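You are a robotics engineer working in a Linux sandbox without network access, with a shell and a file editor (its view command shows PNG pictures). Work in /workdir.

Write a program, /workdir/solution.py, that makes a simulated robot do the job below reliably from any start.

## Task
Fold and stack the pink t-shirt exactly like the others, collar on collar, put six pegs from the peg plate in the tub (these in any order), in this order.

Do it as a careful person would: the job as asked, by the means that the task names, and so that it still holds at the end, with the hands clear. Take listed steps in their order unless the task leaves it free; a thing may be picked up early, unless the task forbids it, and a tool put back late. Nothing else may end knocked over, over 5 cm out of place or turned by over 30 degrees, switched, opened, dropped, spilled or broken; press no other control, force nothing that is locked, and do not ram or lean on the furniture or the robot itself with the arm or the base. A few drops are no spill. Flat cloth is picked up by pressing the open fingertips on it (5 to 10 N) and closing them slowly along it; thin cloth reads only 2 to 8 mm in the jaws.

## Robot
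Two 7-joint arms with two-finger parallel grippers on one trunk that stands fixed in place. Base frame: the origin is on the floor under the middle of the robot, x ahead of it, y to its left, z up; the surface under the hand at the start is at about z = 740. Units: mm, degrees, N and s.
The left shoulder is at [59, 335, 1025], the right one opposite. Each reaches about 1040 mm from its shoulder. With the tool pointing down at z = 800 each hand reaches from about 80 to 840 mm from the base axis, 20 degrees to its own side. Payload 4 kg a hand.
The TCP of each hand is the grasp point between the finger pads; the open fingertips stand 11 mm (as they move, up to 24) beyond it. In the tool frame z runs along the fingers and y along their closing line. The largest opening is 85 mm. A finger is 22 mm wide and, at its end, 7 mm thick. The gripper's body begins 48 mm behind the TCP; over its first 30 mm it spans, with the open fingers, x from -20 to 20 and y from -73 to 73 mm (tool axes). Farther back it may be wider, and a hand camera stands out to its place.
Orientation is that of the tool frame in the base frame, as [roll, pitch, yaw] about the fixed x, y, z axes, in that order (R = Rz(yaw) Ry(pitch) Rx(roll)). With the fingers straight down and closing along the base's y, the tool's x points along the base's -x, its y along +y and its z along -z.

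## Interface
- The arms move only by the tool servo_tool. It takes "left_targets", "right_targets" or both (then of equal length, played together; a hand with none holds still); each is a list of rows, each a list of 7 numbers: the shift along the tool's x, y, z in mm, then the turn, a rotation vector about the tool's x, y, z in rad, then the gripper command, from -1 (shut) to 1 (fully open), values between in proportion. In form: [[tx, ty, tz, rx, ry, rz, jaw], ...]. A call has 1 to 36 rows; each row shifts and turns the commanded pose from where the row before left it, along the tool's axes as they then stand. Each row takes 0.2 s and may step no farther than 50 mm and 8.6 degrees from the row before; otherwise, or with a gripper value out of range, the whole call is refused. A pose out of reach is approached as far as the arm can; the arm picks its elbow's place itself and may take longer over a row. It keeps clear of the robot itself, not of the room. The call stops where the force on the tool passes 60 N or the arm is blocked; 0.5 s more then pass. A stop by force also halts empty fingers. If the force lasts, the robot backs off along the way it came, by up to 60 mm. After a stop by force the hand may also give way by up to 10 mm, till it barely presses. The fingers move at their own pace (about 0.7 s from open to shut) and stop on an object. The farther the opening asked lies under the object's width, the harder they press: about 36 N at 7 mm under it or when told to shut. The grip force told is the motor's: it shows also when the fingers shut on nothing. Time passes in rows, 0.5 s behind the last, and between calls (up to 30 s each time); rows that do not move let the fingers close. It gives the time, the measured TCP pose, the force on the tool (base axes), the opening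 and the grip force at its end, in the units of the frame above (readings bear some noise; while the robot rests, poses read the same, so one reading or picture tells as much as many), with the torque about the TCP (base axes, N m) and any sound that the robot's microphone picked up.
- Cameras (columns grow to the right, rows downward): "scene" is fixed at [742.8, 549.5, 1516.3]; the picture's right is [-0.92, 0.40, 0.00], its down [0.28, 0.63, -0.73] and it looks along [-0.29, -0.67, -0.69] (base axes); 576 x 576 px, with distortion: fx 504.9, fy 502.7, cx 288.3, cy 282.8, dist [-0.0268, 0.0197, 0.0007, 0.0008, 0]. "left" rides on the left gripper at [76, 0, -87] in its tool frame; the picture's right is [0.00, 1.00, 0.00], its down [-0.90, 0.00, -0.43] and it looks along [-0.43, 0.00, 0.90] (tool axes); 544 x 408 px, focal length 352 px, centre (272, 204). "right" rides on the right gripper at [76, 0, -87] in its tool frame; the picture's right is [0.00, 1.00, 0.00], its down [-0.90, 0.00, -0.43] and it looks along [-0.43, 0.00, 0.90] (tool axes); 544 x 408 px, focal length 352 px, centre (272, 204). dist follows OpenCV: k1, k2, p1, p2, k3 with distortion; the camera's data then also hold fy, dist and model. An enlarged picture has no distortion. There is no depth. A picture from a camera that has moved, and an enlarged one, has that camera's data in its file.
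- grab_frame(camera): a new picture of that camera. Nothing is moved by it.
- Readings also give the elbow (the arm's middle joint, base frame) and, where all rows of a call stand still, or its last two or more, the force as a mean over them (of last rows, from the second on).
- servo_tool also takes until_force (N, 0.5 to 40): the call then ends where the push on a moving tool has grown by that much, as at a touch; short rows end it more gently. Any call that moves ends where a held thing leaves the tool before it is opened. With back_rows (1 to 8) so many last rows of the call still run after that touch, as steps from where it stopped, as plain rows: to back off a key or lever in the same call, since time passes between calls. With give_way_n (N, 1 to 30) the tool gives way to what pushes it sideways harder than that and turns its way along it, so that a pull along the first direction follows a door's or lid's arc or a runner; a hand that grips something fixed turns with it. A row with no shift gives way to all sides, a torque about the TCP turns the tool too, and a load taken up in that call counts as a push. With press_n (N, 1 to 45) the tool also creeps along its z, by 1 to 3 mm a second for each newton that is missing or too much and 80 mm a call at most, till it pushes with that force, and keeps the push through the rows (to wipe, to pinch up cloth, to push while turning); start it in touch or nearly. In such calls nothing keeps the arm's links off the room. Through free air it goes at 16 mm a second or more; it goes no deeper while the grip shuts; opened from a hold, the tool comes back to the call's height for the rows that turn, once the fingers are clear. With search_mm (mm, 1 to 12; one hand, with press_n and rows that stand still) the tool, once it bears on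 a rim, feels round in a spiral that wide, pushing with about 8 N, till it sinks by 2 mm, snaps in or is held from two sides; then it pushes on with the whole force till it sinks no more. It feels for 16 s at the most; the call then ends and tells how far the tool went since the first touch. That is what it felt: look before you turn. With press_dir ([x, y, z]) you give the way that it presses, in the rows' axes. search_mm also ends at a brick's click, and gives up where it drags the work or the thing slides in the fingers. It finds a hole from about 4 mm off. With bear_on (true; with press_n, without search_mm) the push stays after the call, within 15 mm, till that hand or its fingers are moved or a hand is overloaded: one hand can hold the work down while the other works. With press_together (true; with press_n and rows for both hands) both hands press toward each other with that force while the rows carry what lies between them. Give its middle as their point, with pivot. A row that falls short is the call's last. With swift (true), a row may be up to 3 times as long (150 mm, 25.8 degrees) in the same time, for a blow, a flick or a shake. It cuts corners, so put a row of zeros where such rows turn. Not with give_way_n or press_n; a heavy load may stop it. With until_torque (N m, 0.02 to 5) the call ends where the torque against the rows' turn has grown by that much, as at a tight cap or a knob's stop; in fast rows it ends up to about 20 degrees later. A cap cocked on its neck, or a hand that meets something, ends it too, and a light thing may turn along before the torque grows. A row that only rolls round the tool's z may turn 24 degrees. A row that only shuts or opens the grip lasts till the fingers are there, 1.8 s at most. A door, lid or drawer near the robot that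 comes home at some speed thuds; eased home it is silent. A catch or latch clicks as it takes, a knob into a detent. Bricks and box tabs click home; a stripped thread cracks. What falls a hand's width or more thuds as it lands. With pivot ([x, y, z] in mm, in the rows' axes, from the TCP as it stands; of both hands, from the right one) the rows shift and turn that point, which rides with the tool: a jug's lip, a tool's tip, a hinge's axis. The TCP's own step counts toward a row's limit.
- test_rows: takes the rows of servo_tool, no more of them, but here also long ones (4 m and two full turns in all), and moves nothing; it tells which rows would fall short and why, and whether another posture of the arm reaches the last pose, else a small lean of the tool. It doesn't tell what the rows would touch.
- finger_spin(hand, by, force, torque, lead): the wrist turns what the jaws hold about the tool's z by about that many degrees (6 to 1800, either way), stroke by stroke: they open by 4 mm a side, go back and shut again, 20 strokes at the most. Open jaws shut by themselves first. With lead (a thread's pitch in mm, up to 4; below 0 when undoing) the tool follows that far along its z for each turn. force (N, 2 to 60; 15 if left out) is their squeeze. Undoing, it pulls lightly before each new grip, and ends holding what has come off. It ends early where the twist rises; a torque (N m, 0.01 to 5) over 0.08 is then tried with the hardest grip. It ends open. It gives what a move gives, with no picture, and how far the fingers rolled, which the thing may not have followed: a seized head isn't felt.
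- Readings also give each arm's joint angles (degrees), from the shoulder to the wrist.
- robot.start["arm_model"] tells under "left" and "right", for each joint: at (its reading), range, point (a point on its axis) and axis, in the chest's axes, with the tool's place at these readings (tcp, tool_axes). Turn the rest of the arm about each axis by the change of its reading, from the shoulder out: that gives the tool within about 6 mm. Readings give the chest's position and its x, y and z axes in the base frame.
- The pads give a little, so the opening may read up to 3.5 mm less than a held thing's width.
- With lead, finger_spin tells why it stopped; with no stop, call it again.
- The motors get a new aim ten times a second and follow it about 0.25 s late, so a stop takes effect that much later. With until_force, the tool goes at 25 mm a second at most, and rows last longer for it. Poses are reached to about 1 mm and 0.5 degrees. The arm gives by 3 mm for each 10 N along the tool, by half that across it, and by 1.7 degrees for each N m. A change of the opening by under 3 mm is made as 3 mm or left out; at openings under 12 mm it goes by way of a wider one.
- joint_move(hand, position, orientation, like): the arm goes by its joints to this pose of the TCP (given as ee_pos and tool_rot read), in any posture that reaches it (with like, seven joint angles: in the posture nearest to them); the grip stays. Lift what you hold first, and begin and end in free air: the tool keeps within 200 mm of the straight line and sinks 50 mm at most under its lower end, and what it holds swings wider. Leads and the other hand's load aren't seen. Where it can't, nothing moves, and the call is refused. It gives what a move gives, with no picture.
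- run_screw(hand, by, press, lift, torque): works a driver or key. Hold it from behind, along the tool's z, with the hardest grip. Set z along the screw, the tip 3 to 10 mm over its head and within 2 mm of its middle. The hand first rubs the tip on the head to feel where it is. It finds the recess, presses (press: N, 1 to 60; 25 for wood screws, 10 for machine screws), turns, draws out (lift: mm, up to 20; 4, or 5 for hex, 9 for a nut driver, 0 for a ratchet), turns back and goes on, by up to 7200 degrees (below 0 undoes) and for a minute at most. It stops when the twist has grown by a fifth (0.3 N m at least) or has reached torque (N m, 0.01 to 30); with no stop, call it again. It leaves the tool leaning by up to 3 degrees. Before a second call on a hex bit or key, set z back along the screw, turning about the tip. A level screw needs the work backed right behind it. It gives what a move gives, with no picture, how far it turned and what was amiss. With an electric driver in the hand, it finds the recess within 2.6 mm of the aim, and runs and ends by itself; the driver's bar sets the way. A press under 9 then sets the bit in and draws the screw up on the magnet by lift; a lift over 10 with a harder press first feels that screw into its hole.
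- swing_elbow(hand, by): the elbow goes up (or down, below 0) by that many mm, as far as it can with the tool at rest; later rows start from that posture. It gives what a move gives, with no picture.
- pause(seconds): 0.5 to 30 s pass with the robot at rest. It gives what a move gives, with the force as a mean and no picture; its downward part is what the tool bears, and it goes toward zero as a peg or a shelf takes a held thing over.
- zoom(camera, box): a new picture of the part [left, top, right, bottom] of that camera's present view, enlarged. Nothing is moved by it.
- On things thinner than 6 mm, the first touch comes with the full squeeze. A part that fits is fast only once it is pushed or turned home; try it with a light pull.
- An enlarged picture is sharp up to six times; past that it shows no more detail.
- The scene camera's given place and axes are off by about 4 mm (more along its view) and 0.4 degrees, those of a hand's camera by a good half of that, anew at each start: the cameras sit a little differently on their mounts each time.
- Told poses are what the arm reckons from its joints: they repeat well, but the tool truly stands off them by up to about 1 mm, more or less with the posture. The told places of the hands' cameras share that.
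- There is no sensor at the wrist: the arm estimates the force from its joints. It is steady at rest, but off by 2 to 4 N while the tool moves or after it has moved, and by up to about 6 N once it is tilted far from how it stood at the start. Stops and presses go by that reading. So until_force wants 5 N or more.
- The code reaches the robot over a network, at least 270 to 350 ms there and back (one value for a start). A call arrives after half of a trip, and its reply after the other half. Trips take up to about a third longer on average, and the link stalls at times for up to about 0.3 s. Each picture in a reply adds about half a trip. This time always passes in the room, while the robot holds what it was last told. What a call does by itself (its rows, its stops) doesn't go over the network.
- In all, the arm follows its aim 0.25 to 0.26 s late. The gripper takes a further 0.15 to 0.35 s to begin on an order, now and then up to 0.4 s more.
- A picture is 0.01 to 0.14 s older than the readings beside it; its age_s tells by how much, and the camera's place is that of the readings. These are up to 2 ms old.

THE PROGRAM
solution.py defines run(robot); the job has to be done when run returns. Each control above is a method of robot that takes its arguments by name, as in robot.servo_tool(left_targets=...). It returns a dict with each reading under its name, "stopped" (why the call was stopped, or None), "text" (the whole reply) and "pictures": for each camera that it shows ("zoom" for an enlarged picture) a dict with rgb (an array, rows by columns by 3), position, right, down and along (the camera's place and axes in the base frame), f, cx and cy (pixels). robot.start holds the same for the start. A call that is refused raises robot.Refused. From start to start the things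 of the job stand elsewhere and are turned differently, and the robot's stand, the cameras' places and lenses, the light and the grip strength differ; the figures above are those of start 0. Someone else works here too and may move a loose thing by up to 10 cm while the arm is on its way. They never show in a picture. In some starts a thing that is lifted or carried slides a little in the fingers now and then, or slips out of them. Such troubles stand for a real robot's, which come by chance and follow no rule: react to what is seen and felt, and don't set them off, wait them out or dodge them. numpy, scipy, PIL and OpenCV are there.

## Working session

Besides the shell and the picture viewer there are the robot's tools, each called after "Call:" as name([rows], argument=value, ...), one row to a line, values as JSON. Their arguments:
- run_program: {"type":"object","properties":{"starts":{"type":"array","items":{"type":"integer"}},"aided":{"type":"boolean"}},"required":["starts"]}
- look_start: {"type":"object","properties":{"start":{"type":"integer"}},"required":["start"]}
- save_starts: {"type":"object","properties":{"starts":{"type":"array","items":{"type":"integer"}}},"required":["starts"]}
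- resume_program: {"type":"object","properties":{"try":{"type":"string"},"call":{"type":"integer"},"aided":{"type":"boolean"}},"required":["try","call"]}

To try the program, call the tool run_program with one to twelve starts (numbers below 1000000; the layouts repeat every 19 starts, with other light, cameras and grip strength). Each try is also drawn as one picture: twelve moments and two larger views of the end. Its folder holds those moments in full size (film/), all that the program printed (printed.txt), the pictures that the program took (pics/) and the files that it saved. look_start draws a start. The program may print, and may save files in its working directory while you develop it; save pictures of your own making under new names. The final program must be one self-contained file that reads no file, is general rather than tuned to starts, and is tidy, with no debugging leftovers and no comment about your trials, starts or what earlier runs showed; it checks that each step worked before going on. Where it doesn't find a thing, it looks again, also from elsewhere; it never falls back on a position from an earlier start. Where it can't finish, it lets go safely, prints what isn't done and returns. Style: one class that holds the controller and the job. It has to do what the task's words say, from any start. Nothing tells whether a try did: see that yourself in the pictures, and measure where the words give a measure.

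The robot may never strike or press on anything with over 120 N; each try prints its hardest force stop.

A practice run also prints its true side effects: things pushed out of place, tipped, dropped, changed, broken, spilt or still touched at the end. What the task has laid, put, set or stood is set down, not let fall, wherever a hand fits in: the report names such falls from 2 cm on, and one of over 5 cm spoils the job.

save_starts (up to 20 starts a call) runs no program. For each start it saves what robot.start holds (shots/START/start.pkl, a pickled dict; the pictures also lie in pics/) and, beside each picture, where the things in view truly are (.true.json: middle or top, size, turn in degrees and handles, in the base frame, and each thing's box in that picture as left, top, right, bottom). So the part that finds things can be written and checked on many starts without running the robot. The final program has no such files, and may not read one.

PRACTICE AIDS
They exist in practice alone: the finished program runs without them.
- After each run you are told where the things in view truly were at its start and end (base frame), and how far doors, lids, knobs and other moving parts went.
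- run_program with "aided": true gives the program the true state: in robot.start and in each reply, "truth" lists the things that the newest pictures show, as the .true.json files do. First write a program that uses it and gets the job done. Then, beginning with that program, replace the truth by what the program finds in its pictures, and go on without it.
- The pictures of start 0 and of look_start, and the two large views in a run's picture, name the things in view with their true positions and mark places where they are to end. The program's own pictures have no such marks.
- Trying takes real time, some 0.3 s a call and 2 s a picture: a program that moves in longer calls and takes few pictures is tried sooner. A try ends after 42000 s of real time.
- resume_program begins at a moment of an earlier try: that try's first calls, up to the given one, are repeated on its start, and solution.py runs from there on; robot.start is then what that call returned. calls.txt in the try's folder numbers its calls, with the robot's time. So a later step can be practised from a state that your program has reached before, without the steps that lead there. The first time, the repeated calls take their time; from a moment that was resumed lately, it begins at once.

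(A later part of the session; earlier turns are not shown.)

```bash
cd /workdir; wc -l solution.py src/*; cat src/c_arm.py
```

```text
  1420 solution.py
   166 src/a_head.py
   164 src/b_see.py
   311 src/c_arm.py
   682 src/d_job.py
   118 src/e_pegs.py
  2861 total
# ---------------------------------------------------------------- poses
# A pose is (x, y, z of the TCP, azimuth of the tool's x, lean x, lean y, opening). The lean tells by how
# many degrees, and to which side, the fingers point away from straight down.

def tool_axes(poses):
    c, s = np.cos(np.radians(poses[..., 3])), np.sin(np.radians(poses[..., 3]))
    zero = np.zeros_like(c)
    upright = np.stack([c, s, zero, s, -c, zero, zero, zero, zero - 1], -1).reshape(*c.shape, 3, 3)
    return Rotation.from_rotvec(np.stack([poses[..., 5], -poses[..., 4], zero], -1), degrees=True).as_matrix() @ upright


def poses_at(points, az, leans, opening, offsets):
    """The poses that put the tool's points `offsets` at `points`, one for each lean."""
    poses = np.zeros((len(leans), 7))
    poses[:, 3], poses[:, 4:6], poses[:, 6] = az, leans, opening
    poses[:, :3] = points - (tool_axes(poses) @ np.asarray(offsets, float)[..., None])[..., 0]
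    return poses


def strain(hand, poses):
    """How far (mm or degrees) poses lie outside the arm's comfortable range; 0 inside."""
    fingers = tool_axes(poses)[..., 2]
    arm = poses[..., :3] - WRIST_TO_TCP * fingers - SHOULDER[hand]
    span = np.clip(norm(arm), 266, 712)[..., None]
    line = arm / norm(arm)[..., None]
    up = [0, 0, 1] - line[..., 2:] * line
    along = (span ** 2 + FOREARM ** 2 - UPPER_ARM ** 2) / (2 * span)
    forearm = (along * line - np.sqrt(FOREARM ** 2 - along ** 2) * up / (norm(up)[..., None] + 1e-9)) / FOREARM
    bend = np.degrees(np.arccos(np.clip((forearm * fingers).sum(-1), -1, 1)))
    from_other_arm = norm((arm + SHOULDER[hand] - SHOULDER[OTHER[hand]])[..., :2])
    cramped = np.maximum(110 - arm[..., 0], 0) + np.maximum(180 - from_other_arm, 0)
    return np.abs(norm(arm) - span[..., 0]) + np.maximum(bend - 106, 0) + cramped


def carried(poses, points):
    """Where points of the tool frame are, for each pose."""
    return poses[:, None, :3] + np.einsum("nij,kj->nki", tool_axes(poses), np.asarray(points, float))


def gaps(left, right):
    """The room between the two hands, for each pair of poses."""
    centres, radii = HAND_BALLS[:, :3], HAND_BALLS[:, 3]
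    apart = norm(carried(left, centres)[:, None, :, None] - carried(right, centres)[None, :, None])
    return (apart - radii - radii[:, None]).min((2, 3))


def outward(hand, point):
    """The bearing from a hand's shoulder to a point."""
    return bearing(np.asarray(point[:2]) - SHOULDER[hand][:2])


def finger_length(opening):
    """How far the fingertips stand beyond the TCP."""
    return TCP_TO_TIP - 57.15 * (1 - np.sqrt(1 - (opening / 114.3 - 0.103) ** 2))


def hand_bulk(opening):
    """Points of the tool frame on the outside of the fingers, the gripper's body and the camera."""
    knuckles, body = opening / 2 + 30, opening / 8 + 63
    sections = ((11, opening / 2 + 8, finger_length(opening)), (14, knuckles, -22), (17, (knuckles + body) / 2, -35),
                (20, body, -48), (20, body, -64))
    gripper = [(x * deep, y * wide, z) for x in (-1, 1) for y in np.linspace(-1, 1, 5) for deep, wide, z in sections]
    return gripper + [(x, y, -80) for x in (-38, 60, 100) for y in (-30, 0, 30)]


def shifted(pose, by=(0, 0, 0), opening=None):
    return np.r_[pose[:3] + by, pose[3:6], pose[6] if opening is None else opening]


def servo_rows(path):
    """The rows for servo_tool that lead from each pose of a path to the next."""
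    rows = []
    for a, b in zip(path, path[1:]):
        axes = tool_axes(a)
        turn = Rotation.from_matrix(axes.T @ tool_axes(b)).as_rotvec()
        rows.append(np.r_[axes.T @ (b[:3] - a[:3]), turn, np.clip(b[6] / 42.5 - 1, -1, 1)].tolist())
    return rows


def clearance(free):
    """For each cell of a map, how far it lies inside the free part (below 0: outside)."""
    return MAP_CELL * (ndimage.distance_transform_edt(free) - ndimage.distance_transform_edt(~free))


LEANS = np.stack(np.meshgrid(np.arange(-100, 101, 4.0), np.arange(-100, 101, 4.0)), -1).reshape(-1, 2)


class Job:
    """Controls the two arms and does the job."""

    def __init__(self, robot):
        self.robot = robot
        self.now = robot.start
        self.aim = {}  # the pose that each hand was last told to take
        for hand in HANDS:
            roll = self.now[hand + "_joint angles"][6]
            self.aim[hand] = self.measured(hand, outward(hand, self.now[hand + "_ee_pos"]) - SIDE[hand] * roll)
        self.margin = 20  # how far a hand that pinches cloth keeps from tall things
        self.cells = MAP_ORIGIN + MAP_CELL * np.stack(np.mgrid[:MAP_SHAPE[0], :MAP_SHAPE[1]], -1)
        self.bare = np.zeros(MAP_SHAPE, bool)
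        self.low = np.zeros(MAP_SHAPE, bool)
        self.views = []
        # From the map: the table's cells, front edge and right end, and the room for cloth, fingertips and hands.
        self.table = self.front = self.wall = self.room = self.tip_room = self.hand_room = None
        # Frames: where the flat shirt should lie, where it does lie, the pile, and its tray.
        self.plan = self.frame = self.pile = self.tray = None
        self.ring = None  # the pink shirt's outline as last seen
        self.tub = np.full(2, np.inf)  # the middle of the tub's rim as last seen
        self.folder = None  # the hand that folds the sides
        self.setbacks = 0  # how many steps in a row broke off while the shirt was being spread

    @staticmethod
    def retry(step, look):
        """Does a step; after a miss, looks and tries again."""
        for _ in range(2):
            try:
                return step()
            except Miss:
                look()
        return step()

    # ------------------------------------------------------------ moving

    def measured(self, hand, near_az):
        """The pose that the hand reads, its azimuth within half a turn of `near_az`."""
        axes = Rotation.from_euler("xyz", self.now[hand + "_tool_rot"], degrees=True).as_matrix()
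        fingers = axes[:, 2]
        lean = unit(bearing(fingers)) * bearing((-fingers[2], norm(fingers[:2])))
        upright = Rotation.from_rotvec([-lean[1], lean[0], 0.0], degrees=True).as_matrix() @ axes
        az = near_az + wrap(bearing(upright[:, 0]) - near_az)
        return np.r_[self.now[hand + "_ee_pos"], az, lean, self.now[hand + "_opening"]]

    def tip(self, hand):
        return self.aim[hand][:3] + TCP_TO_TIP * tool_axes(self.aim[hand])[:, 2]

    def pose(self, hand, point, az=None, opening=None, lean=(0, 0), offset=(0, 0, TCP_TO_TIP), shun=()):
        """The pose with the fingertips at a point, as near to the wished lean as the arm allows.

        `shun` holds the bearings toward which the lean had better not give way."""
        az = self.aim[hand][3] if az is None else az
        opening = self.aim[hand][6] if opening is None else opening
        options = poses_at(point, az, LEANS + lean, opening, offset)
        cost = 20 * strain(hand, options) + norm(LEANS) + 1e3 * (norm(LEANS + lean) > 105)
        cost += sum(3 * np.maximum(LEANS @ unit(way), 0) for way in shun)
        return options[np.argmin(cost)]

    def raised(self, hand, pose, height):
        """A pose that much higher, leaning more if the arm needs it."""
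        return self.pose(hand, pose[:3] + (0, 0, height), pose[3], pose[6], pose[4:6], (0, 0, 0))

    def best_hand(self, *points):
        """The hand that reaches all the points with the least lean."""
        def effort(hand):
            return max(norm(self.pose(hand, point)[4:6]) + 0.01 * norm(point - SHOULDER[hand])
                       for point in map(np.array, points))
        return min(HANDS, key=effort)

    def move(self, routes, step=48.0, resumes=8, **options):
        """Takes the hands through their waypoints together; a waypoint is a pose or (pose, step).

        Returns False if the touch asked for in the options ended the move."""
        routes = {hand: route if isinstance(route, list) else [route] for hand, route in routes.items()}
        paths = {hand: [self.aim[hand]] for hand in routes}
        for k in range(max(map(len, routes.values()))):
            goals, count = {}, 1
            for hand, route in routes.items():
                goal = route[min(k, len(route) - 1)]
                goals[hand], pace = goal if isinstance(goal, tuple) else (goal, step)
                change = goals[hand] - paths[hand][-1]
                turn = abs(change[3]) + norm(change[4:6])
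                count = max(count, norm(change[:3]) / pace, turn / 8)
            for hand, goal in goals.items():
                part = np.linspace(paths[hand][-1], goal, int(np.ceil(count - 1e-6)) + 1)[1:]
                part[:, 6] = goal[6]
                paths[hand].extend(part)
        count = len(paths[next(iter(paths))]) - 1
        for first in range(0, count, 36):
            parts = {hand: np.array(path[first:first + 37]) for hand, path in paths.items()}
            rows = {hand + "_targets": servo_rows(part) for hand, part in parts.items()}
            self.now = self.robot.servo_tool(**rows, **options)
            stopped = self.now["stopped"] or ""
            cut = re.search(r"row (\d+)",
                            stopped + "".join(str(text) for key, text in self.now.items() if "out of reach" in key))
            done = min(first + (int(cut[1]) if cut else 36), count)
            for hand, path in paths.items():
                self.aim[hand] = path[done].copy()
                if stopped or cut:
                    self.aim[hand][:6] = self.measured(hand, path[done][3])[:6]
            if not (stopped or cut):
                continue
            unloaded = max(norm(self.now[hand + "_contact_force"]) for hand in paths) < 8
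            if stopped and "held thing" not in stopped and not (unloaded and "blocked;" in stopped):
                if "until_force" in options:
                    return False
                raise Mishap("the arm met something")
            if not resumes or not stopped and any(norm(self.aim[hand][:3] - path[done][:3]) > 30
                                                  for hand, path in paths.items()):
                raise Mishap("a place was out of reach")
            return self.move({hand: path[done + (not stopped):] for hand, path in paths.items()},
                             step, resumes - 1, **options)
        return True

    def swing(self, hand, pose):
        """Goes to a pose by the joints, into the posture with the elbow up and the wrist unwound."""
        axes = tool_axes(pose)
        out = outward(hand, pose[:3] - WRIST_TO_TCP * axes[:, 2])
        like = [-SIDE[hand] * out, 15, 0, 80, 0, 80, float(np.clip(-SIDE[hand] * (pose[3] - out), -170, 170))]
        try:
            self.now = self.robot.joint_move(
                hand=hand, position=pose[:3].tolist(), like=like,
                orientation=Rotation.from_matrix(axes).as_euler("xyz", degrees=True).tolist())
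            self.aim[hand][:6] = self.measured(hand, pose[3])[:6] if self.now["stopped"] else pose[:6]
        except self.robot.Refused:
            self.move({hand: pose})

    def straighten(self, hand):
        """Over many moves the elbow sinks to one side and the wrist may flip over, which uses up the joints' range."""
        joints, pose = self.now[hand + "_joint angles"], self.aim[hand].copy()
        if abs(joints[4]) > 90:  # a flipped wrist rolls back without a wide swing only while it is nearly straight
            ahead = np.r_[600, SHOULDER[hand][1], 1150, 0, 50, 0, pose[6]]
            with suppress(Mishap):
                self.move({hand: ahead}, resumes=0)
            self.swing(hand, ahead)
        if max(abs(joints[2]), abs(joints[4])) > 35:
            self.swing(hand, pose)

    def parked(self, hand, clear_of):
        """A pose high up on the hand's own side, well away from a place."""
        y = SIDE[hand] * max(260, SIDE[hand] * clear_of[1] + 500)
        return self.pose(hand, (440, y, 1130), 0, 85, (20, 0))

    def alone(self, hand, pose, place_of_work):
        """Takes one empty hand to a pose and the other out of its way."""
        other = OTHER[hand]
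        goals = {hand: pose, other: self.parked(other, place_of_work)}
        with suppress(Mishap):
            self.move({each: self.raised(each, aim, np.clip(920 - aim[2], 0, 200))
                       for each, aim in self.aim.items()}, resumes=0)
        try:
            self.move(goals)
        except Mishap:
            for each in (other, hand):
                self.swing(each, goals[each])
                self.aim[each][6] = goals[each][6]
        for each in HANDS:
            self.straighten(each)

    # ------------------------------------------------------------ looking

    def picture(self, hand):
        return self.robot.grab_frame(camera=hand)["pictures"][hand]

    def view(self, hand, point, distance, opening=85):
        """Looks down on a point, which comes to lie a little above the open fingers in the picture."""
        sight = np.array([76.0, 0.0, -87.0]) + distance * np.array([-0.35, 0.0, 0.937])
        self.alone(hand, self.pose(hand, point, 0, opening, (25, 0), sight), point)
        return self.picture(hand)

    def mind_tub(self, picture):
        """The tub's shaded wall has the table's colour, so the map alone would let a hand come too near it."""
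        seen = find_tub(picture)
        if seen is not None:
            self.tub = seen

    def chart(self, picture):
        """Enters in the map where a picture shows bare table, and where nothing but flat wooden things."""
        masks = colours(picture)
        self.views.append(picture)
        self.mind_tub(picture)
        self.bare |= sample(picture, masks["table"], self.cells, TABLE) > 0.5
        self.low |= sample(picture, masks["table"] | masks["brown"], self.cells, TABLE) > 0.5
        labels, _ = ndimage.label(ndimage.binary_opening(self.bare, iterations=2))
        if not labels.any():
            raise Mishap("the table was not found")
        self.table = labels == 1 + np.argmax(np.bincount(labels.ravel())[1:])
        widths = self.table.sum(1)
        edge = np.argmax(widths > 0.3 * widths.max())
        self.table[:edge] = False  # bluish patches of the floor may hang on to the table's front edge
        self.front, self.wall = self.cells[edge, 0, 0], self.cells[self.table][:, 1].min()
        before = self.cells[..., 0] < self.front + 22
        self.room = clearance(self.table)
        self.tip_room = clearance(self.table | before)
        self.hand_room = clearance(ndimage.binary_closing(self.low, iterations=2) | before)

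    @staticmethod
    def lookup(layer, points):
        cells = np.clip(np.rint((points[..., :2] - MAP_ORIGIN) / MAP_CELL).astype(int), 0, np.array(MAP_SHAPE) - 1)
        return layer[cells[..., 0], cells[..., 1]]

    def sweep(self):
        """Pictures from high up all along the table, keeping well inside the part of it seen so far."""
        for hand, way in (("right", -1), ("left", 1)):
            y = 250.0 * way
            for _ in range(4):
                self.alone(hand, self.pose(hand, (490, y, 1290), 0, 85, (37, 0)), (490, y))
                picture = self.picture(hand)
                self.chart(picture)
                yield picture
                farther = min(way * y + 300, (way * self.cells[self.table][:, 1]).max() - 280, 760)
                if farther < way * y + 80:
                    break
                y = way * farther

    def search(self, find, what, pictures=None):
        """What `find` makes of the first picture that shows the thing; if none at hand does, new ones are taken."""
        for picture in chain(pictures or self.views[::-1], self.sweep()):
            found = find(picture)
            if found is not None:
                return found
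        raise Mishap(f"{what} was not found")
```

```bash
cd /workdir; cat src/d_job.py | head -420
```

```text
    # ------------------------------------------------------------ the lie of the table

    def survey(self):
        """Finds the pile and the free stretch of table where the shirt can be spread."""
        for hand, y in (("left", 400), ("right", -200)):
            self.swing(hand, self.pose(hand, (494, y, 1290), 0, 85, (37, 0)))
        for hand in HANDS:
            self.chart(self.picture(hand))
        self.see_pile()
        self.chart(self.views.pop())
        self.plan_spread()
        for opening in (0, 85):
            self.chart(self.view_patch(opening))
        self.plan_spread()

    def see_pile(self):
        guess, turned = self.pile, 0 if self.pile is None else self.pile[2]
        for _ in range(4):
            if guess is None:
                guess = self.search(lambda picture: find_pile(picture)[0], "the pile")
            point = np.r_[guess[:2], PILE_TOP]
            self.views.append(self.view(self.best_hand(point), point, 440))
            found, whole = find_pile(self.views[-1])
            if found is not None:
                found[2] = turned + wrap(found[2] - turned)
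            tray = find_tray(self.views[-1], found) if whole and norm(found[:2] - guess[:2]) < 50 else None
            if tray is not None:
                self.pile, self.tray = found, tray
                return
            if found is None:
                self.views.clear()
            guess = found
        raise Mishap("the pile was not found")

    def plan_spread(self):
        """Chooses the frame for the flat shirt: collar away, clear of other things and in reach of both hands."""
        inside = np.stack(np.meshgrid([-100, -35, 35, 100], np.arange(60, 400, 65)), -1).reshape(-1, 2)
        model = np.minimum(np.vstack([SHIRT[::2], inside]), [999, SHIRT_LENGTH - 10])
        necks = self.cells[::2, ::2][self.room[::2, ::2] > 0]
        options = []
        for turn in range(-16, 17, 4):
            spread = necks[:, None] + place(np.array([0, 0, 180 + turn]), model)
            cost = (np.maximum(25 - self.lookup(self.room, spread), 0) ** 2).mean(1) + 0.3 * abs(turn)
            cost += 0.05 * np.maximum(60 - self.lookup(self.room, spread[:, np.abs(model[:, 0]) > 150]).min(1), 0)
            for hand in HANDS:
                far = necks + place(np.array([0, 0, 180 + turn]), (SIDE[hand] * 142, 0))
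                cost += 0.25 * np.maximum(norm(far - SHOULDER[hand][:2]) - 930, 0)
            options.append((cost.min(), np.r_[necks[np.argmin(cost)], 180 + turn]))
        self.plan = min(options, key=lambda option: option[0])[1]
        self.folder = self.best_hand(*(self.spot(u, v) for u in (-150, 150) for v in (100, 400)))

    def spot(self, u, v, height=0):
        return np.r_[place(self.plan, (u, v)), TABLE + height]

    def view_patch(self, opening=85):
        return self.view(self.folder, self.spot(0, 190), 680, opening)

    def see_shirt(self):
        patch = self.view_patch()
        self.mind_tub(patch)
        self.ring = self.search(lambda picture: find_pink(picture, TABLE + 6), "the pink shirt", [patch])

    # ------------------------------------------------------------ handling cloth

    def touch_poses(self, hand, spot, inward, turn, opening=40, level=TABLE, slack=30, deepest=42, centred=False):
        """The best poses whose fingertips stand on a spot and close along the bearing `inward`, and their costs.

        The spot moves inward and the closing line turns as far as reach, nearby things and a later `turn` demand.
        Leaning fingers touch with one edge: that edge comes on the spot, or their middle if `centred`."""
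        insets = [inset for inset in (0, 6, 12, 20, 30, 42) if inset <= deepest]
        offs, tilts = np.arange(-slack, slack + 1, 10), np.r_[-32:25:8, 30:55:6]
        inset, off, side, tilt = (a.ravel() for a in np.meshgrid(insets, offs, [-90, 90], tilts))
        out = outward(hand, spot)
        az = out + wrap(inward + off + side - out)
        edges = np.c_[-9 * np.clip(tilt / 16, -1, 1), 0 * az, np.full(len(az), finger_length(opening))]
        points = np.c_[spot + inset[:, None] * unit(inward) + centred * edges[:, :1] * unit(az),
                       np.full(len(az), level)]
        poses = poses_at(points, az, tilt[:, None] * unit(az), opening, edges)
        bulk = carried(poses, hand_bulk(opening))
        room = np.minimum(self.lookup(self.hand_room, bulk), norm(bulk[..., :2] - self.tub) - TUB_RADIUS + 7)
        scrape = (np.maximum(10 - self.lookup(self.tip_room, bulk), 0) * (bulk[..., 2] < TABLE + 25)
                  + np.maximum(self.margin - room, 0) * (bulk[..., 2] < TUB_RIM + 8)).max(1)
        twist = np.maximum(np.abs(az - out), np.abs(az + turn - out))
        cost = (10 * strain(hand, poses) + 6 * scrape + inset + 0.8 * np.abs(off) + 0.5 * np.abs(tilt) - 0.01 * tilt
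                + 0.1 * twist + 10 * np.maximum(twist - 145, 0))
        best = np.argsort(cost)[:250]
        return poses[best], cost[best]

    def pinch(self, grips, opening=40, level=TABLE, bias=1.0, **limits):
        """Pinches up cloth; a grip is (spot, bearing into the cloth, turn to follow).

        With a bias of 1 the inner finger stays where it is, so the cloth beyond it is not dragged."""
        poses, costs = zip(*(self.touch_poses(hand, *grip, opening, level, **limits) for hand, grip in grips.items()))
        total = costs[0] if len(grips) == 1 else costs[0][:, None] + costs[1] + 5 * np.maximum(28 - gaps(*poses), 0)
        best = np.unravel_index(np.argmin(total), total.shape)
        touch = {hand: options[index] for hand, options, index in zip(grips, poses, best)}
        self.log("touch", {hand: pose[3:6] for hand, pose in touch.items()}, total.min())
        self.move({hand: [self.raised(hand, pose, 170), shifted(pose, (0, 0, 85))] for hand, pose in touch.items()})
        above = (0, 0, 30 if level > TABLE else 22)
        if not self.move({hand: shifted(pose, above) for hand, pose in touch.items()}, until_force=20):
            self.move({hand: shifted(pose, (0, 0, 120)) for hand, pose in touch.items()})
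            self.margin += 10
            raise Miss("something stands in the hand's way")
        routes = {}
        for hand, pose in touch.items():
            _, across, fingers = tool_axes(pose).T
            across = across * np.sign(across[:2] @ unit(grips[hand][1]))
            pressed = shifted(pose, (0, 0, -3))
            routes[hand] = [(pressed, 10), pressed]
            for gap in [*np.arange(opening - 14, 0, -14), 0, 0, 0]:
                rise = fingers * (finger_length(opening) - finger_length(gap))
                routes[hand].append(shifted(pressed, rise + across * bias * (opening - max(gap, 4)) / 2, gap))
        self.move(routes)
        self.confirm_grip(grips)

    def holders(self):
        return [hand for hand in HANDS if self.aim[hand][6] < 15 and self.now[hand + "_opening"] > EMPTY]

    def confirm_grip(self, hands):
        for _ in range(3):
            if max(self.now[hand + "_opening"] for hand in hands) > 11:
                self.now = self.robot.pause(seconds=0.7)
        if min(self.now[hand + "_opening"] for hand in hands) < EMPTY:
            self.let_go({hand: np.zeros(2) for hand in hands})
            raise Miss("the fingers caught nothing")

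    def let_go(self, ways, opening=40, stroke=(6, 14)):
        """Opens the hands and draws them off, each its own way, first by a stroke (out, up) over the cloth.

        They yield as they open, so that the finger on the cloth's side pushes no pleat into it."""
        routes = {}
        for hand, way in ways.items():
            way = np.r_[way, 0]
            start = shifted(self.aim[hand], way * 0.4 * (opening - 4), opening)
            end = shifted(start, way * stroke[0] + (0, 0, stroke[1]))
            routes[hand] = [start, start, (end, 14), self.raised(hand, shifted(end, way * 6), 50)]
        with suppress(Mishap):
            self.move(routes, resumes=2)

    def release(self):
        """After a mishap: lowers whatever the hands still hold till it rests, and lets go."""
        down = {hand: self.pose(hand, np.r_[self.tip(hand)[:2], TABLE + 15], lean=self.aim[hand][4:6])
                for hand in self.holders() if self.tip(hand)[2] > TABLE + 40}
        if down:
            with suppress(Mishap):
                self.move(down, until_force=8)
        self.let_go({hand: np.zeros(2) for hand in HANDS}, opening=30)

    def arc(self, hand, target, turn, lean, rise, count=7):
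        """Waypoints that carry held cloth over to a target, as a page is turned."""
        start, aim, route = self.tip(hand), self.aim[hand], []
        for part in np.arange(1, count + 1) / count:
            way = 0.35 * (1 - np.cos(np.pi * part)) + 0.3 * part
            point = start + (target - start) * way + (0, 0, rise * norm(target - start) * np.sin(np.pi * part))
            route.append(self.pose(hand, point, aim[3] + turn * way, 0, (1 - way) * aim[4:6] + way * lean))
        return route

    def lay_with_both(self, turns, way, spans, shift=(0, 0)):
        """Lifts what both hands hold, spreads it as far as it gives, and lays it down toward the robot."""
        ahead = -unit(self.plan[2])
        azimuths = {hand: self.aim[hand][3] + turns[hand] for hand in HANDS}

        def poses(span, v, height, lean):
            points = {hand: self.spot(SIDE[hand] * span / 2 + shift[0], v + shift[1], height) for hand in HANDS}
            return {hand: self.pose(hand, points[hand], azimuths[hand], 0, lean * ahead) for hand in HANDS}

        def apart():
            return norm(self.tip("left") - self.tip("right"))

        def pull():
            return (np.subtract(self.now["right_contact_force"], self.now["left_contact_force"])[:2]
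                    @ unit(self.plan[2] - 90) / 2)

        widest = spans[0]
        lifted = poses(min(apart(), widest), *way[0])
        self.move({hand: [shifted(self.aim[hand], (0, 0, 60)), lifted[hand]] for hand in HANDS})
        if not self.move(poses(widest, *way[0]), 10, until_force=8) or pull() > 3:
            widest = apart() - 2 * pull()
        self.log("spread", widest, self.now["left_contact_force"], self.now["right_contact_force"])
        holders = self.holders()
        if not holders:
            raise Mishap("the shirt slipped out of both hands")
        if len(holders) == 1:  # laid down the middle, the shirt stays in reach of both hands
            widest = 0
        stations = [poses(min(span, widest), *point) for span, point in zip(spans, way)]
        self.move({hand: [station[hand] for station in stations] for hand in holders}, 45)
        self.let_go({hand: unit(heading(self.plan, (SIDE[hand], 1))) for hand in holders})

    # ------------------------------------------------------------ spreading the shirt

    def draw_out_heap(self):
        """Takes the heap by its crown and trails it over the table, which leaves the sleeves at its tail."""
        def find_heap(picture):
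            ring = find_pink(picture, TABLE + 25)
            return None if ring is None else middle(ring)

        centre = self.search(find_heap, "the pink shirt")
        hand = self.best_hand(np.r_[centre, TABLE + 65], self.spot(0, 40, 50))
        for _ in range(3):
            seen = find_heap(self.view(hand, np.r_[centre, TABLE + 25], 450))
            if seen is None:
                raise Miss("the pink shirt is not where it was")
            centre, off = seen, norm(seen - centre)
            if off < 40:
                break
        az = 21
        crown = self.pose(hand, np.r_[centre + 14 * unit(az), HEAP_TOP - 46], az, 85, 35 * unit(az))
        approach = [shifted(crown, (-50, -15, 120)), shifted(crown, (-30, -10, 50))]
        self.move({hand: [*approach, (crown, 30), shifted(crown, opening=0)]})
        self.confirm_grip([hand])
        self.trail(hand, self.plan[2] - 270)

    def trail(self, hand, az):
        """Lifts what one hand holds, turns it, and lays it down away from the robot."""
        lifted = self.pose(hand, np.r_[self.tip(hand)[:2] - (58, 5), TABLE + 370], lean=self.aim[hand][4:6])
        self.move({hand: [shifted(self.aim[hand], (-15, 0, 60)), lifted]})
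        self.confirm_grip([hand])
        reach = [norm(self.spot(0, 250) - SHOULDER[each]) for each in HANDS]
        u = np.clip(0.1 * (reach[0] - reach[1]), -45, 45)
        self.move({hand: self.pose(hand, self.spot(u, 315, 340), az)})
        self.move({hand: [self.pose(hand, self.spot(u, v, height))
                          for v, height in ((315, 246), (175, 136), (35, 46))]})
        self.let_go({hand: np.zeros(2)}, opening=70)

    def turn_round(self):
        """Takes a flat shirt below its middle and trails it the other way round."""
        self.pinch({self.folder: (place(self.frame, (0, 300)), self.frame[2], 0)}, bias=0, slack=10)
        az = self.aim[self.folder][3]
        self.trail(self.folder, az - np.copysign(180, az - outward(self.folder, self.tip(self.folder))))

    def corners(self, ways):
        """For each hand, the corner in its reach that lies farthest along that hand's way."""
        found = {}
        for hand, (out, down) in zip(HANDS, ways):
            reach = norm(self.ring - SHOULDER[hand][:2])
            near = reach < max(PINCH_REACH, reach.min() + 20)
            found[hand] = corner(self.ring, unit(heading(self.plan, (SIDE[hand] * out, down))), near)
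        return found

    def span(self, ways):
        """The two corners' distance, and how far the outline strays from the line between them."""
        left, right = (tip for tip, _ in self.corners(ways).values())
        return norm(left - right), cKDTree(self.ring).query(np.linspace(left, right, 20))[0].max()

    def spread(self, ways, lay=SLEEVE_LAY):
        """Hangs the shirt from two corners. Held by its sleeves, it comes to lie with its hem at the far end."""
        grips = {hand: (tip + 16 * inward, bearing(inward), 0) for hand, (tip, inward) in self.corners(ways).items()}
        self.pinch(grips, bias=0.5, slack=70)
        short = [np.clip(norm(self.spot(SIDE[hand] * 140, 90)[:2] - SHOULDER[hand][:2]) - 865, 0, 45) for hand in HANDS]
        shift = (0.7 * (short[0] - short[1]), max(short))
        self.lay_with_both(dict.fromkeys(HANDS, 0), lay, [400, 400, 400, 400, 340, 290], shift)

    def untangle(self, attempt):
        """Spreads a shirt that lies anyhow. Each lay makes one more of its corners flop out or trail behind."""
        holds, width = sorted(CROSSED_CORNERS, key=self.span, reverse=True), self.span(SIDE_TIPS)[0]
        holds.insert(0 if width > 420 or width < 260 and attempt % 2 == 0 else 2, SIDE_TIPS)
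        self.log("untangle", holds[self.setbacks % len(holds)], self.span(SIDE_TIPS))
        self.spread(holds[self.setbacks % len(holds)], SHORT_LAY)

    def turn_over_by_hem(self):
        turns = {hand: -90 * SIDE[hand] for hand in HANDS}
        self.pinch({hand: (tip + 16 * inward, heading(self.plan, (-SIDE[hand], 1)), turns[hand])
                    for hand, (tip, inward) in self.corners(FAR_CORNERS).items()}, bias=0.5)
        self.lay_with_both(turns, HEM_LAY, [SHIRT_WIDTH - 40] * len(HEM_LAY))

    def lay_anew(self, step, *arguments):
        """Does a step that lays the shirt down anew, and looks how it lies then, even if the step broke off."""
        try:
            self.retry(lambda: step(*arguments), self.see_shirt)
            self.setbacks = 0
        except Mishap:
            self.release()
            self.setbacks += 1
        self.see_shirt()

    def flatten(self):
        """Lays the shirt out again and again till it lies flat on its front, collar at the far end."""
        body, collar, allowed = np.abs(SHIRT[:, 0]) < SHIRT_WIDTH / 2 + 1, SHIRT[:, 1] < 20, 11
        for attempt in range(40):
            self.frame, misfit = fit_shirt(self.ring)
            nearer, askew = local(self.plan, self.frame[:2])[1], abs(wrap(self.frame[2] - self.plan[2]))
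            hem, bow = self.span(FAR_CORNERS)
            self.log("fit", self.frame - self.plan, misfit.mean(), misfit[body].mean(), misfit[collar].mean(), "hem", hem, bow)
            if misfit.mean() > 24 or askew > 30:
                if -52 < hem - SHIRT_WIDTH < 15 and bow < 25 and not self.setbacks:
                    self.lay_anew(self.turn_over_by_hem)
                else:
                    self.lay_anew(self.untangle, attempt)
            elif shows_front(self.picture(self.folder), self.frame):
                self.lay_anew(self.turn_round)
                self.lay_anew(self.spread, NEAR_CORNERS)
            elif max(misfit[body].mean(), misfit[collar].mean(), 0.45 * nearer, 0.55 * askew) > allowed:
                self.lay_anew(self.spread, SLEEVE_TIPS)
                allowed *= 1.3
            else:
                return
        raise Mishap("the shirt would not lie flat")

    # ------------------------------------------------------------ folding

    def track(self, still):
        """Looks again and moves the shirt's frame with the part of the outline that should be unchanged."""
        before = local(self.frame, self.ring[::6])
        self.see_shirt()
        frame, _ = register(before[still(*before.T)], self.ring, self.frame)
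        self.log("track", frame - self.frame)
        self.frame = frame

    def edge(self, side, v):
        """How far out the outline lies on one side at a level v."""
        outline = local(self.frame, self.ring)
        level = np.abs(outline[:, 1] - v) < 15
        return (side * outline[level, 0]).max() if level.any() else 0.0

    def side_corner(self, side, down, among):
        return corner(self.ring, unit(heading(self.frame, (side, down))), among(local(self.frame, self.ring)[:, 1]))

    def carry_over(self, side, target, height, turn, lean):
        """Turns the held part of one side over onto the shirt's back and lets go."""
        hand, over = self.folder, unit(heading(self.frame, (-side, 0)))
        self.move({hand: self.arc(hand, np.r_[place(self.frame, target), TABLE + height], turn,
                                  -lean * over, 0.36)}, 35)
        self.let_go({hand: over}, 28)
        self.track(lambda u, v: side * u < 55)
        self.log("edges", [self.edge(side, v) for v in (60, 130, 200, 300, 400)])

    def fold_hem_corner(self, side, crease):
        tip, inward = self.side_corner(side, 0.7, lambda v: v > 300)
        self.pinch({self.folder: (tip + 16 * inward, bearing(inward), -70 * side)})
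        u, v = local(self.frame, self.tip(self.folder)[:2])
        self.log("hem tip", local(self.frame, tip), bearing(inward), "held", u, v)
        self.carry_over(side, (side * (2 * (crease - HEM_TAPER) - 4) - u, v - 5), 16, -70 * side, 35)
        if self.edge(side, 420) > crease + 35:
            raise Miss("a corner of the hem did not stay folded")

    def fold_sleeve(self, side, crease, reach):
        """Takes the sleeve by its tip, or lower down if something tall stands there.

        `reach` tells how far out the tip would lie if the sleeve were smoothed."""
        tip, *lower = (local(self.frame, self.side_corner(side, 0, lambda v: (top < v) & (v < 260))[0])
                       for top in (0, 110, 145))

        def grip(at):
            return place(self.frame, at + (-13 * side, 4)), heading(self.frame, (-side, 0.1)), 0

        def cost(at):
            return self.touch_poses(self.folder, *grip(at), slack=60)[1][0] + 0.6 * norm(at - tip)

        self.pinch({self.folder: grip(min([tip, *lower], key=cost))}, slack=60)
        u, v = local(self.frame, self.tip(self.folder)[:2])
        self.log("sleeve tip", tip, "held", u, v, "line", crease)
        self.carry_over(side, (side * (2 * crease - reach) + tip[0] - u, v - SLEEVE_PULL),
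                        18 if side > 0 else 26, 0, 45)
        if max(self.edge(side, v) for v in range(60, 260, 25)) > crease + 45:
            raise Miss("a sleeve did not stay folded")

    def fold_sides(self):
        """Folds each side in, the hem first. The second crease makes up half of what the first is off."""
        crease = CREASE
        for side, climb in ((1, 0), (-1, 8)):
            reach = 0.3 * SLEEVE_REACH + 0.7 * max(self.edge(side, v) for v in range(60, 200, 25)) + climb
            with suppress(Miss):  # a corner that flops back is drawn over by the sleeve, and checked again then
                self.retry(lambda: self.fold_hem_corner(side, crease), self.see_shirt)
            self.retry(lambda: self.fold_sleeve(side, crease, reach), self.see_shirt)
            if max(self.edge(side, v) for v in (370, 400, 420)) > crease + 18:
                self.retry(lambda: self.fold_hem_corner(side, crease), self.see_shirt)
            crease += np.clip(0.5 * (crease + 2 - np.mean([self.edge(side, v) for v in (80, 150, 220)])), -8, 8)

    def pinch_end(self, frame, turns, **options):
        """Takes the end of the shirt that a frame's v points to by its two corners. Gives the places held."""
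        outline = local(frame, self.ring)
        end = outline[outline[:, 1] > outline[:, 1].max() - 45, 0]
        leftward, grips = np.sign(unit(frame[2] - 90)[1]), {}
        for hand in HANDS:
            u = (end.max() + end.min()) / 2 + leftward * SIDE[hand] * max(np.ptp(end) / 2 - 24, 57)
            v = outline[np.abs(outline[:, 0] - np.clip(u, end.min(), end.max())) < 12, 1].max()
            grips[hand] = (place(frame, (u, v - 16)), frame[2] + 180, turns[hand])
        self.pinch(grips, slack=10, **options)
        return np.array([local(frame, self.tip(hand)[:2]) for hand in HANDS])

    def fold_in_half(self):
        """Brings the hem up to the collar with both hands, or as near to it as each can reach."""
        up = -unit(self.frame[2])
        held = self.pinch_end(self.frame, dict.fromkeys(HANDS, 0), bias=0.5)
        centre = np.mean([self.edge(1, v) - self.edge(-1, v) for v in (70, 100, 130)]) / 2 + HEM_DRIFT
        routes = {}
        for hand, (u, v) in zip(HANDS, held - (held[:, 0].mean() - centre, 0)):
            stop, lean = HEM_STOP + np.clip(SHIRT_LENGTH - 28 - v, -10, 30), self.aim[hand][4:6] + 25 * up
            for short in range(0, 50, 7):
                end = np.r_[place(self.frame, (u, stop + short)), TABLE + 24]
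                if norm(self.pose(hand, end, lean=lean)[4:6]) < 72:
                    break
            self.log("half", hand, u, v, stop, short)
            routes[hand] = self.arc(hand, end, 0, lean, 0.36, 8)
        self.move(routes, 35)
        self.let_go(dict.fromkeys(HANDS, up), 34, (13, 2))

    def see_packet(self):
        """The frame of the folded shirt (its middle, with v toward the fold) and its width and length."""
        self.see_shirt()
        centre, _, _, along = box(self.ring)
        packet = np.r_[centre, self.frame[2] + wrap(along - self.frame[2], 90)]
        size = np.ptp(local(packet, self.ring), axis=0)
        self.log("packet", packet, size, "in frame", local(self.frame, self.ring).min(0), local(self.frame, self.ring).max(0))
        if not (np.abs(size - (PILE_WIDTH, PILE_LENGTH) + 2) < 28).all():
            raise Undone("the folded shirt has not the size of the others")
        if abs(local(packet, self.frame[:2])[0]) > COLLAR_LIMIT:
            raise Undone("the collar is not in the middle of the folded shirt")
        return packet, size

    def fold(self):
        try:
            self.fold_sides()
            self.retry(self.fold_in_half, self.see_shirt)
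        except Mishap as mishap:
            self.release()
            raise Undone(mishap) from mishap

    # ------------------------------------------------------------ stacking
```

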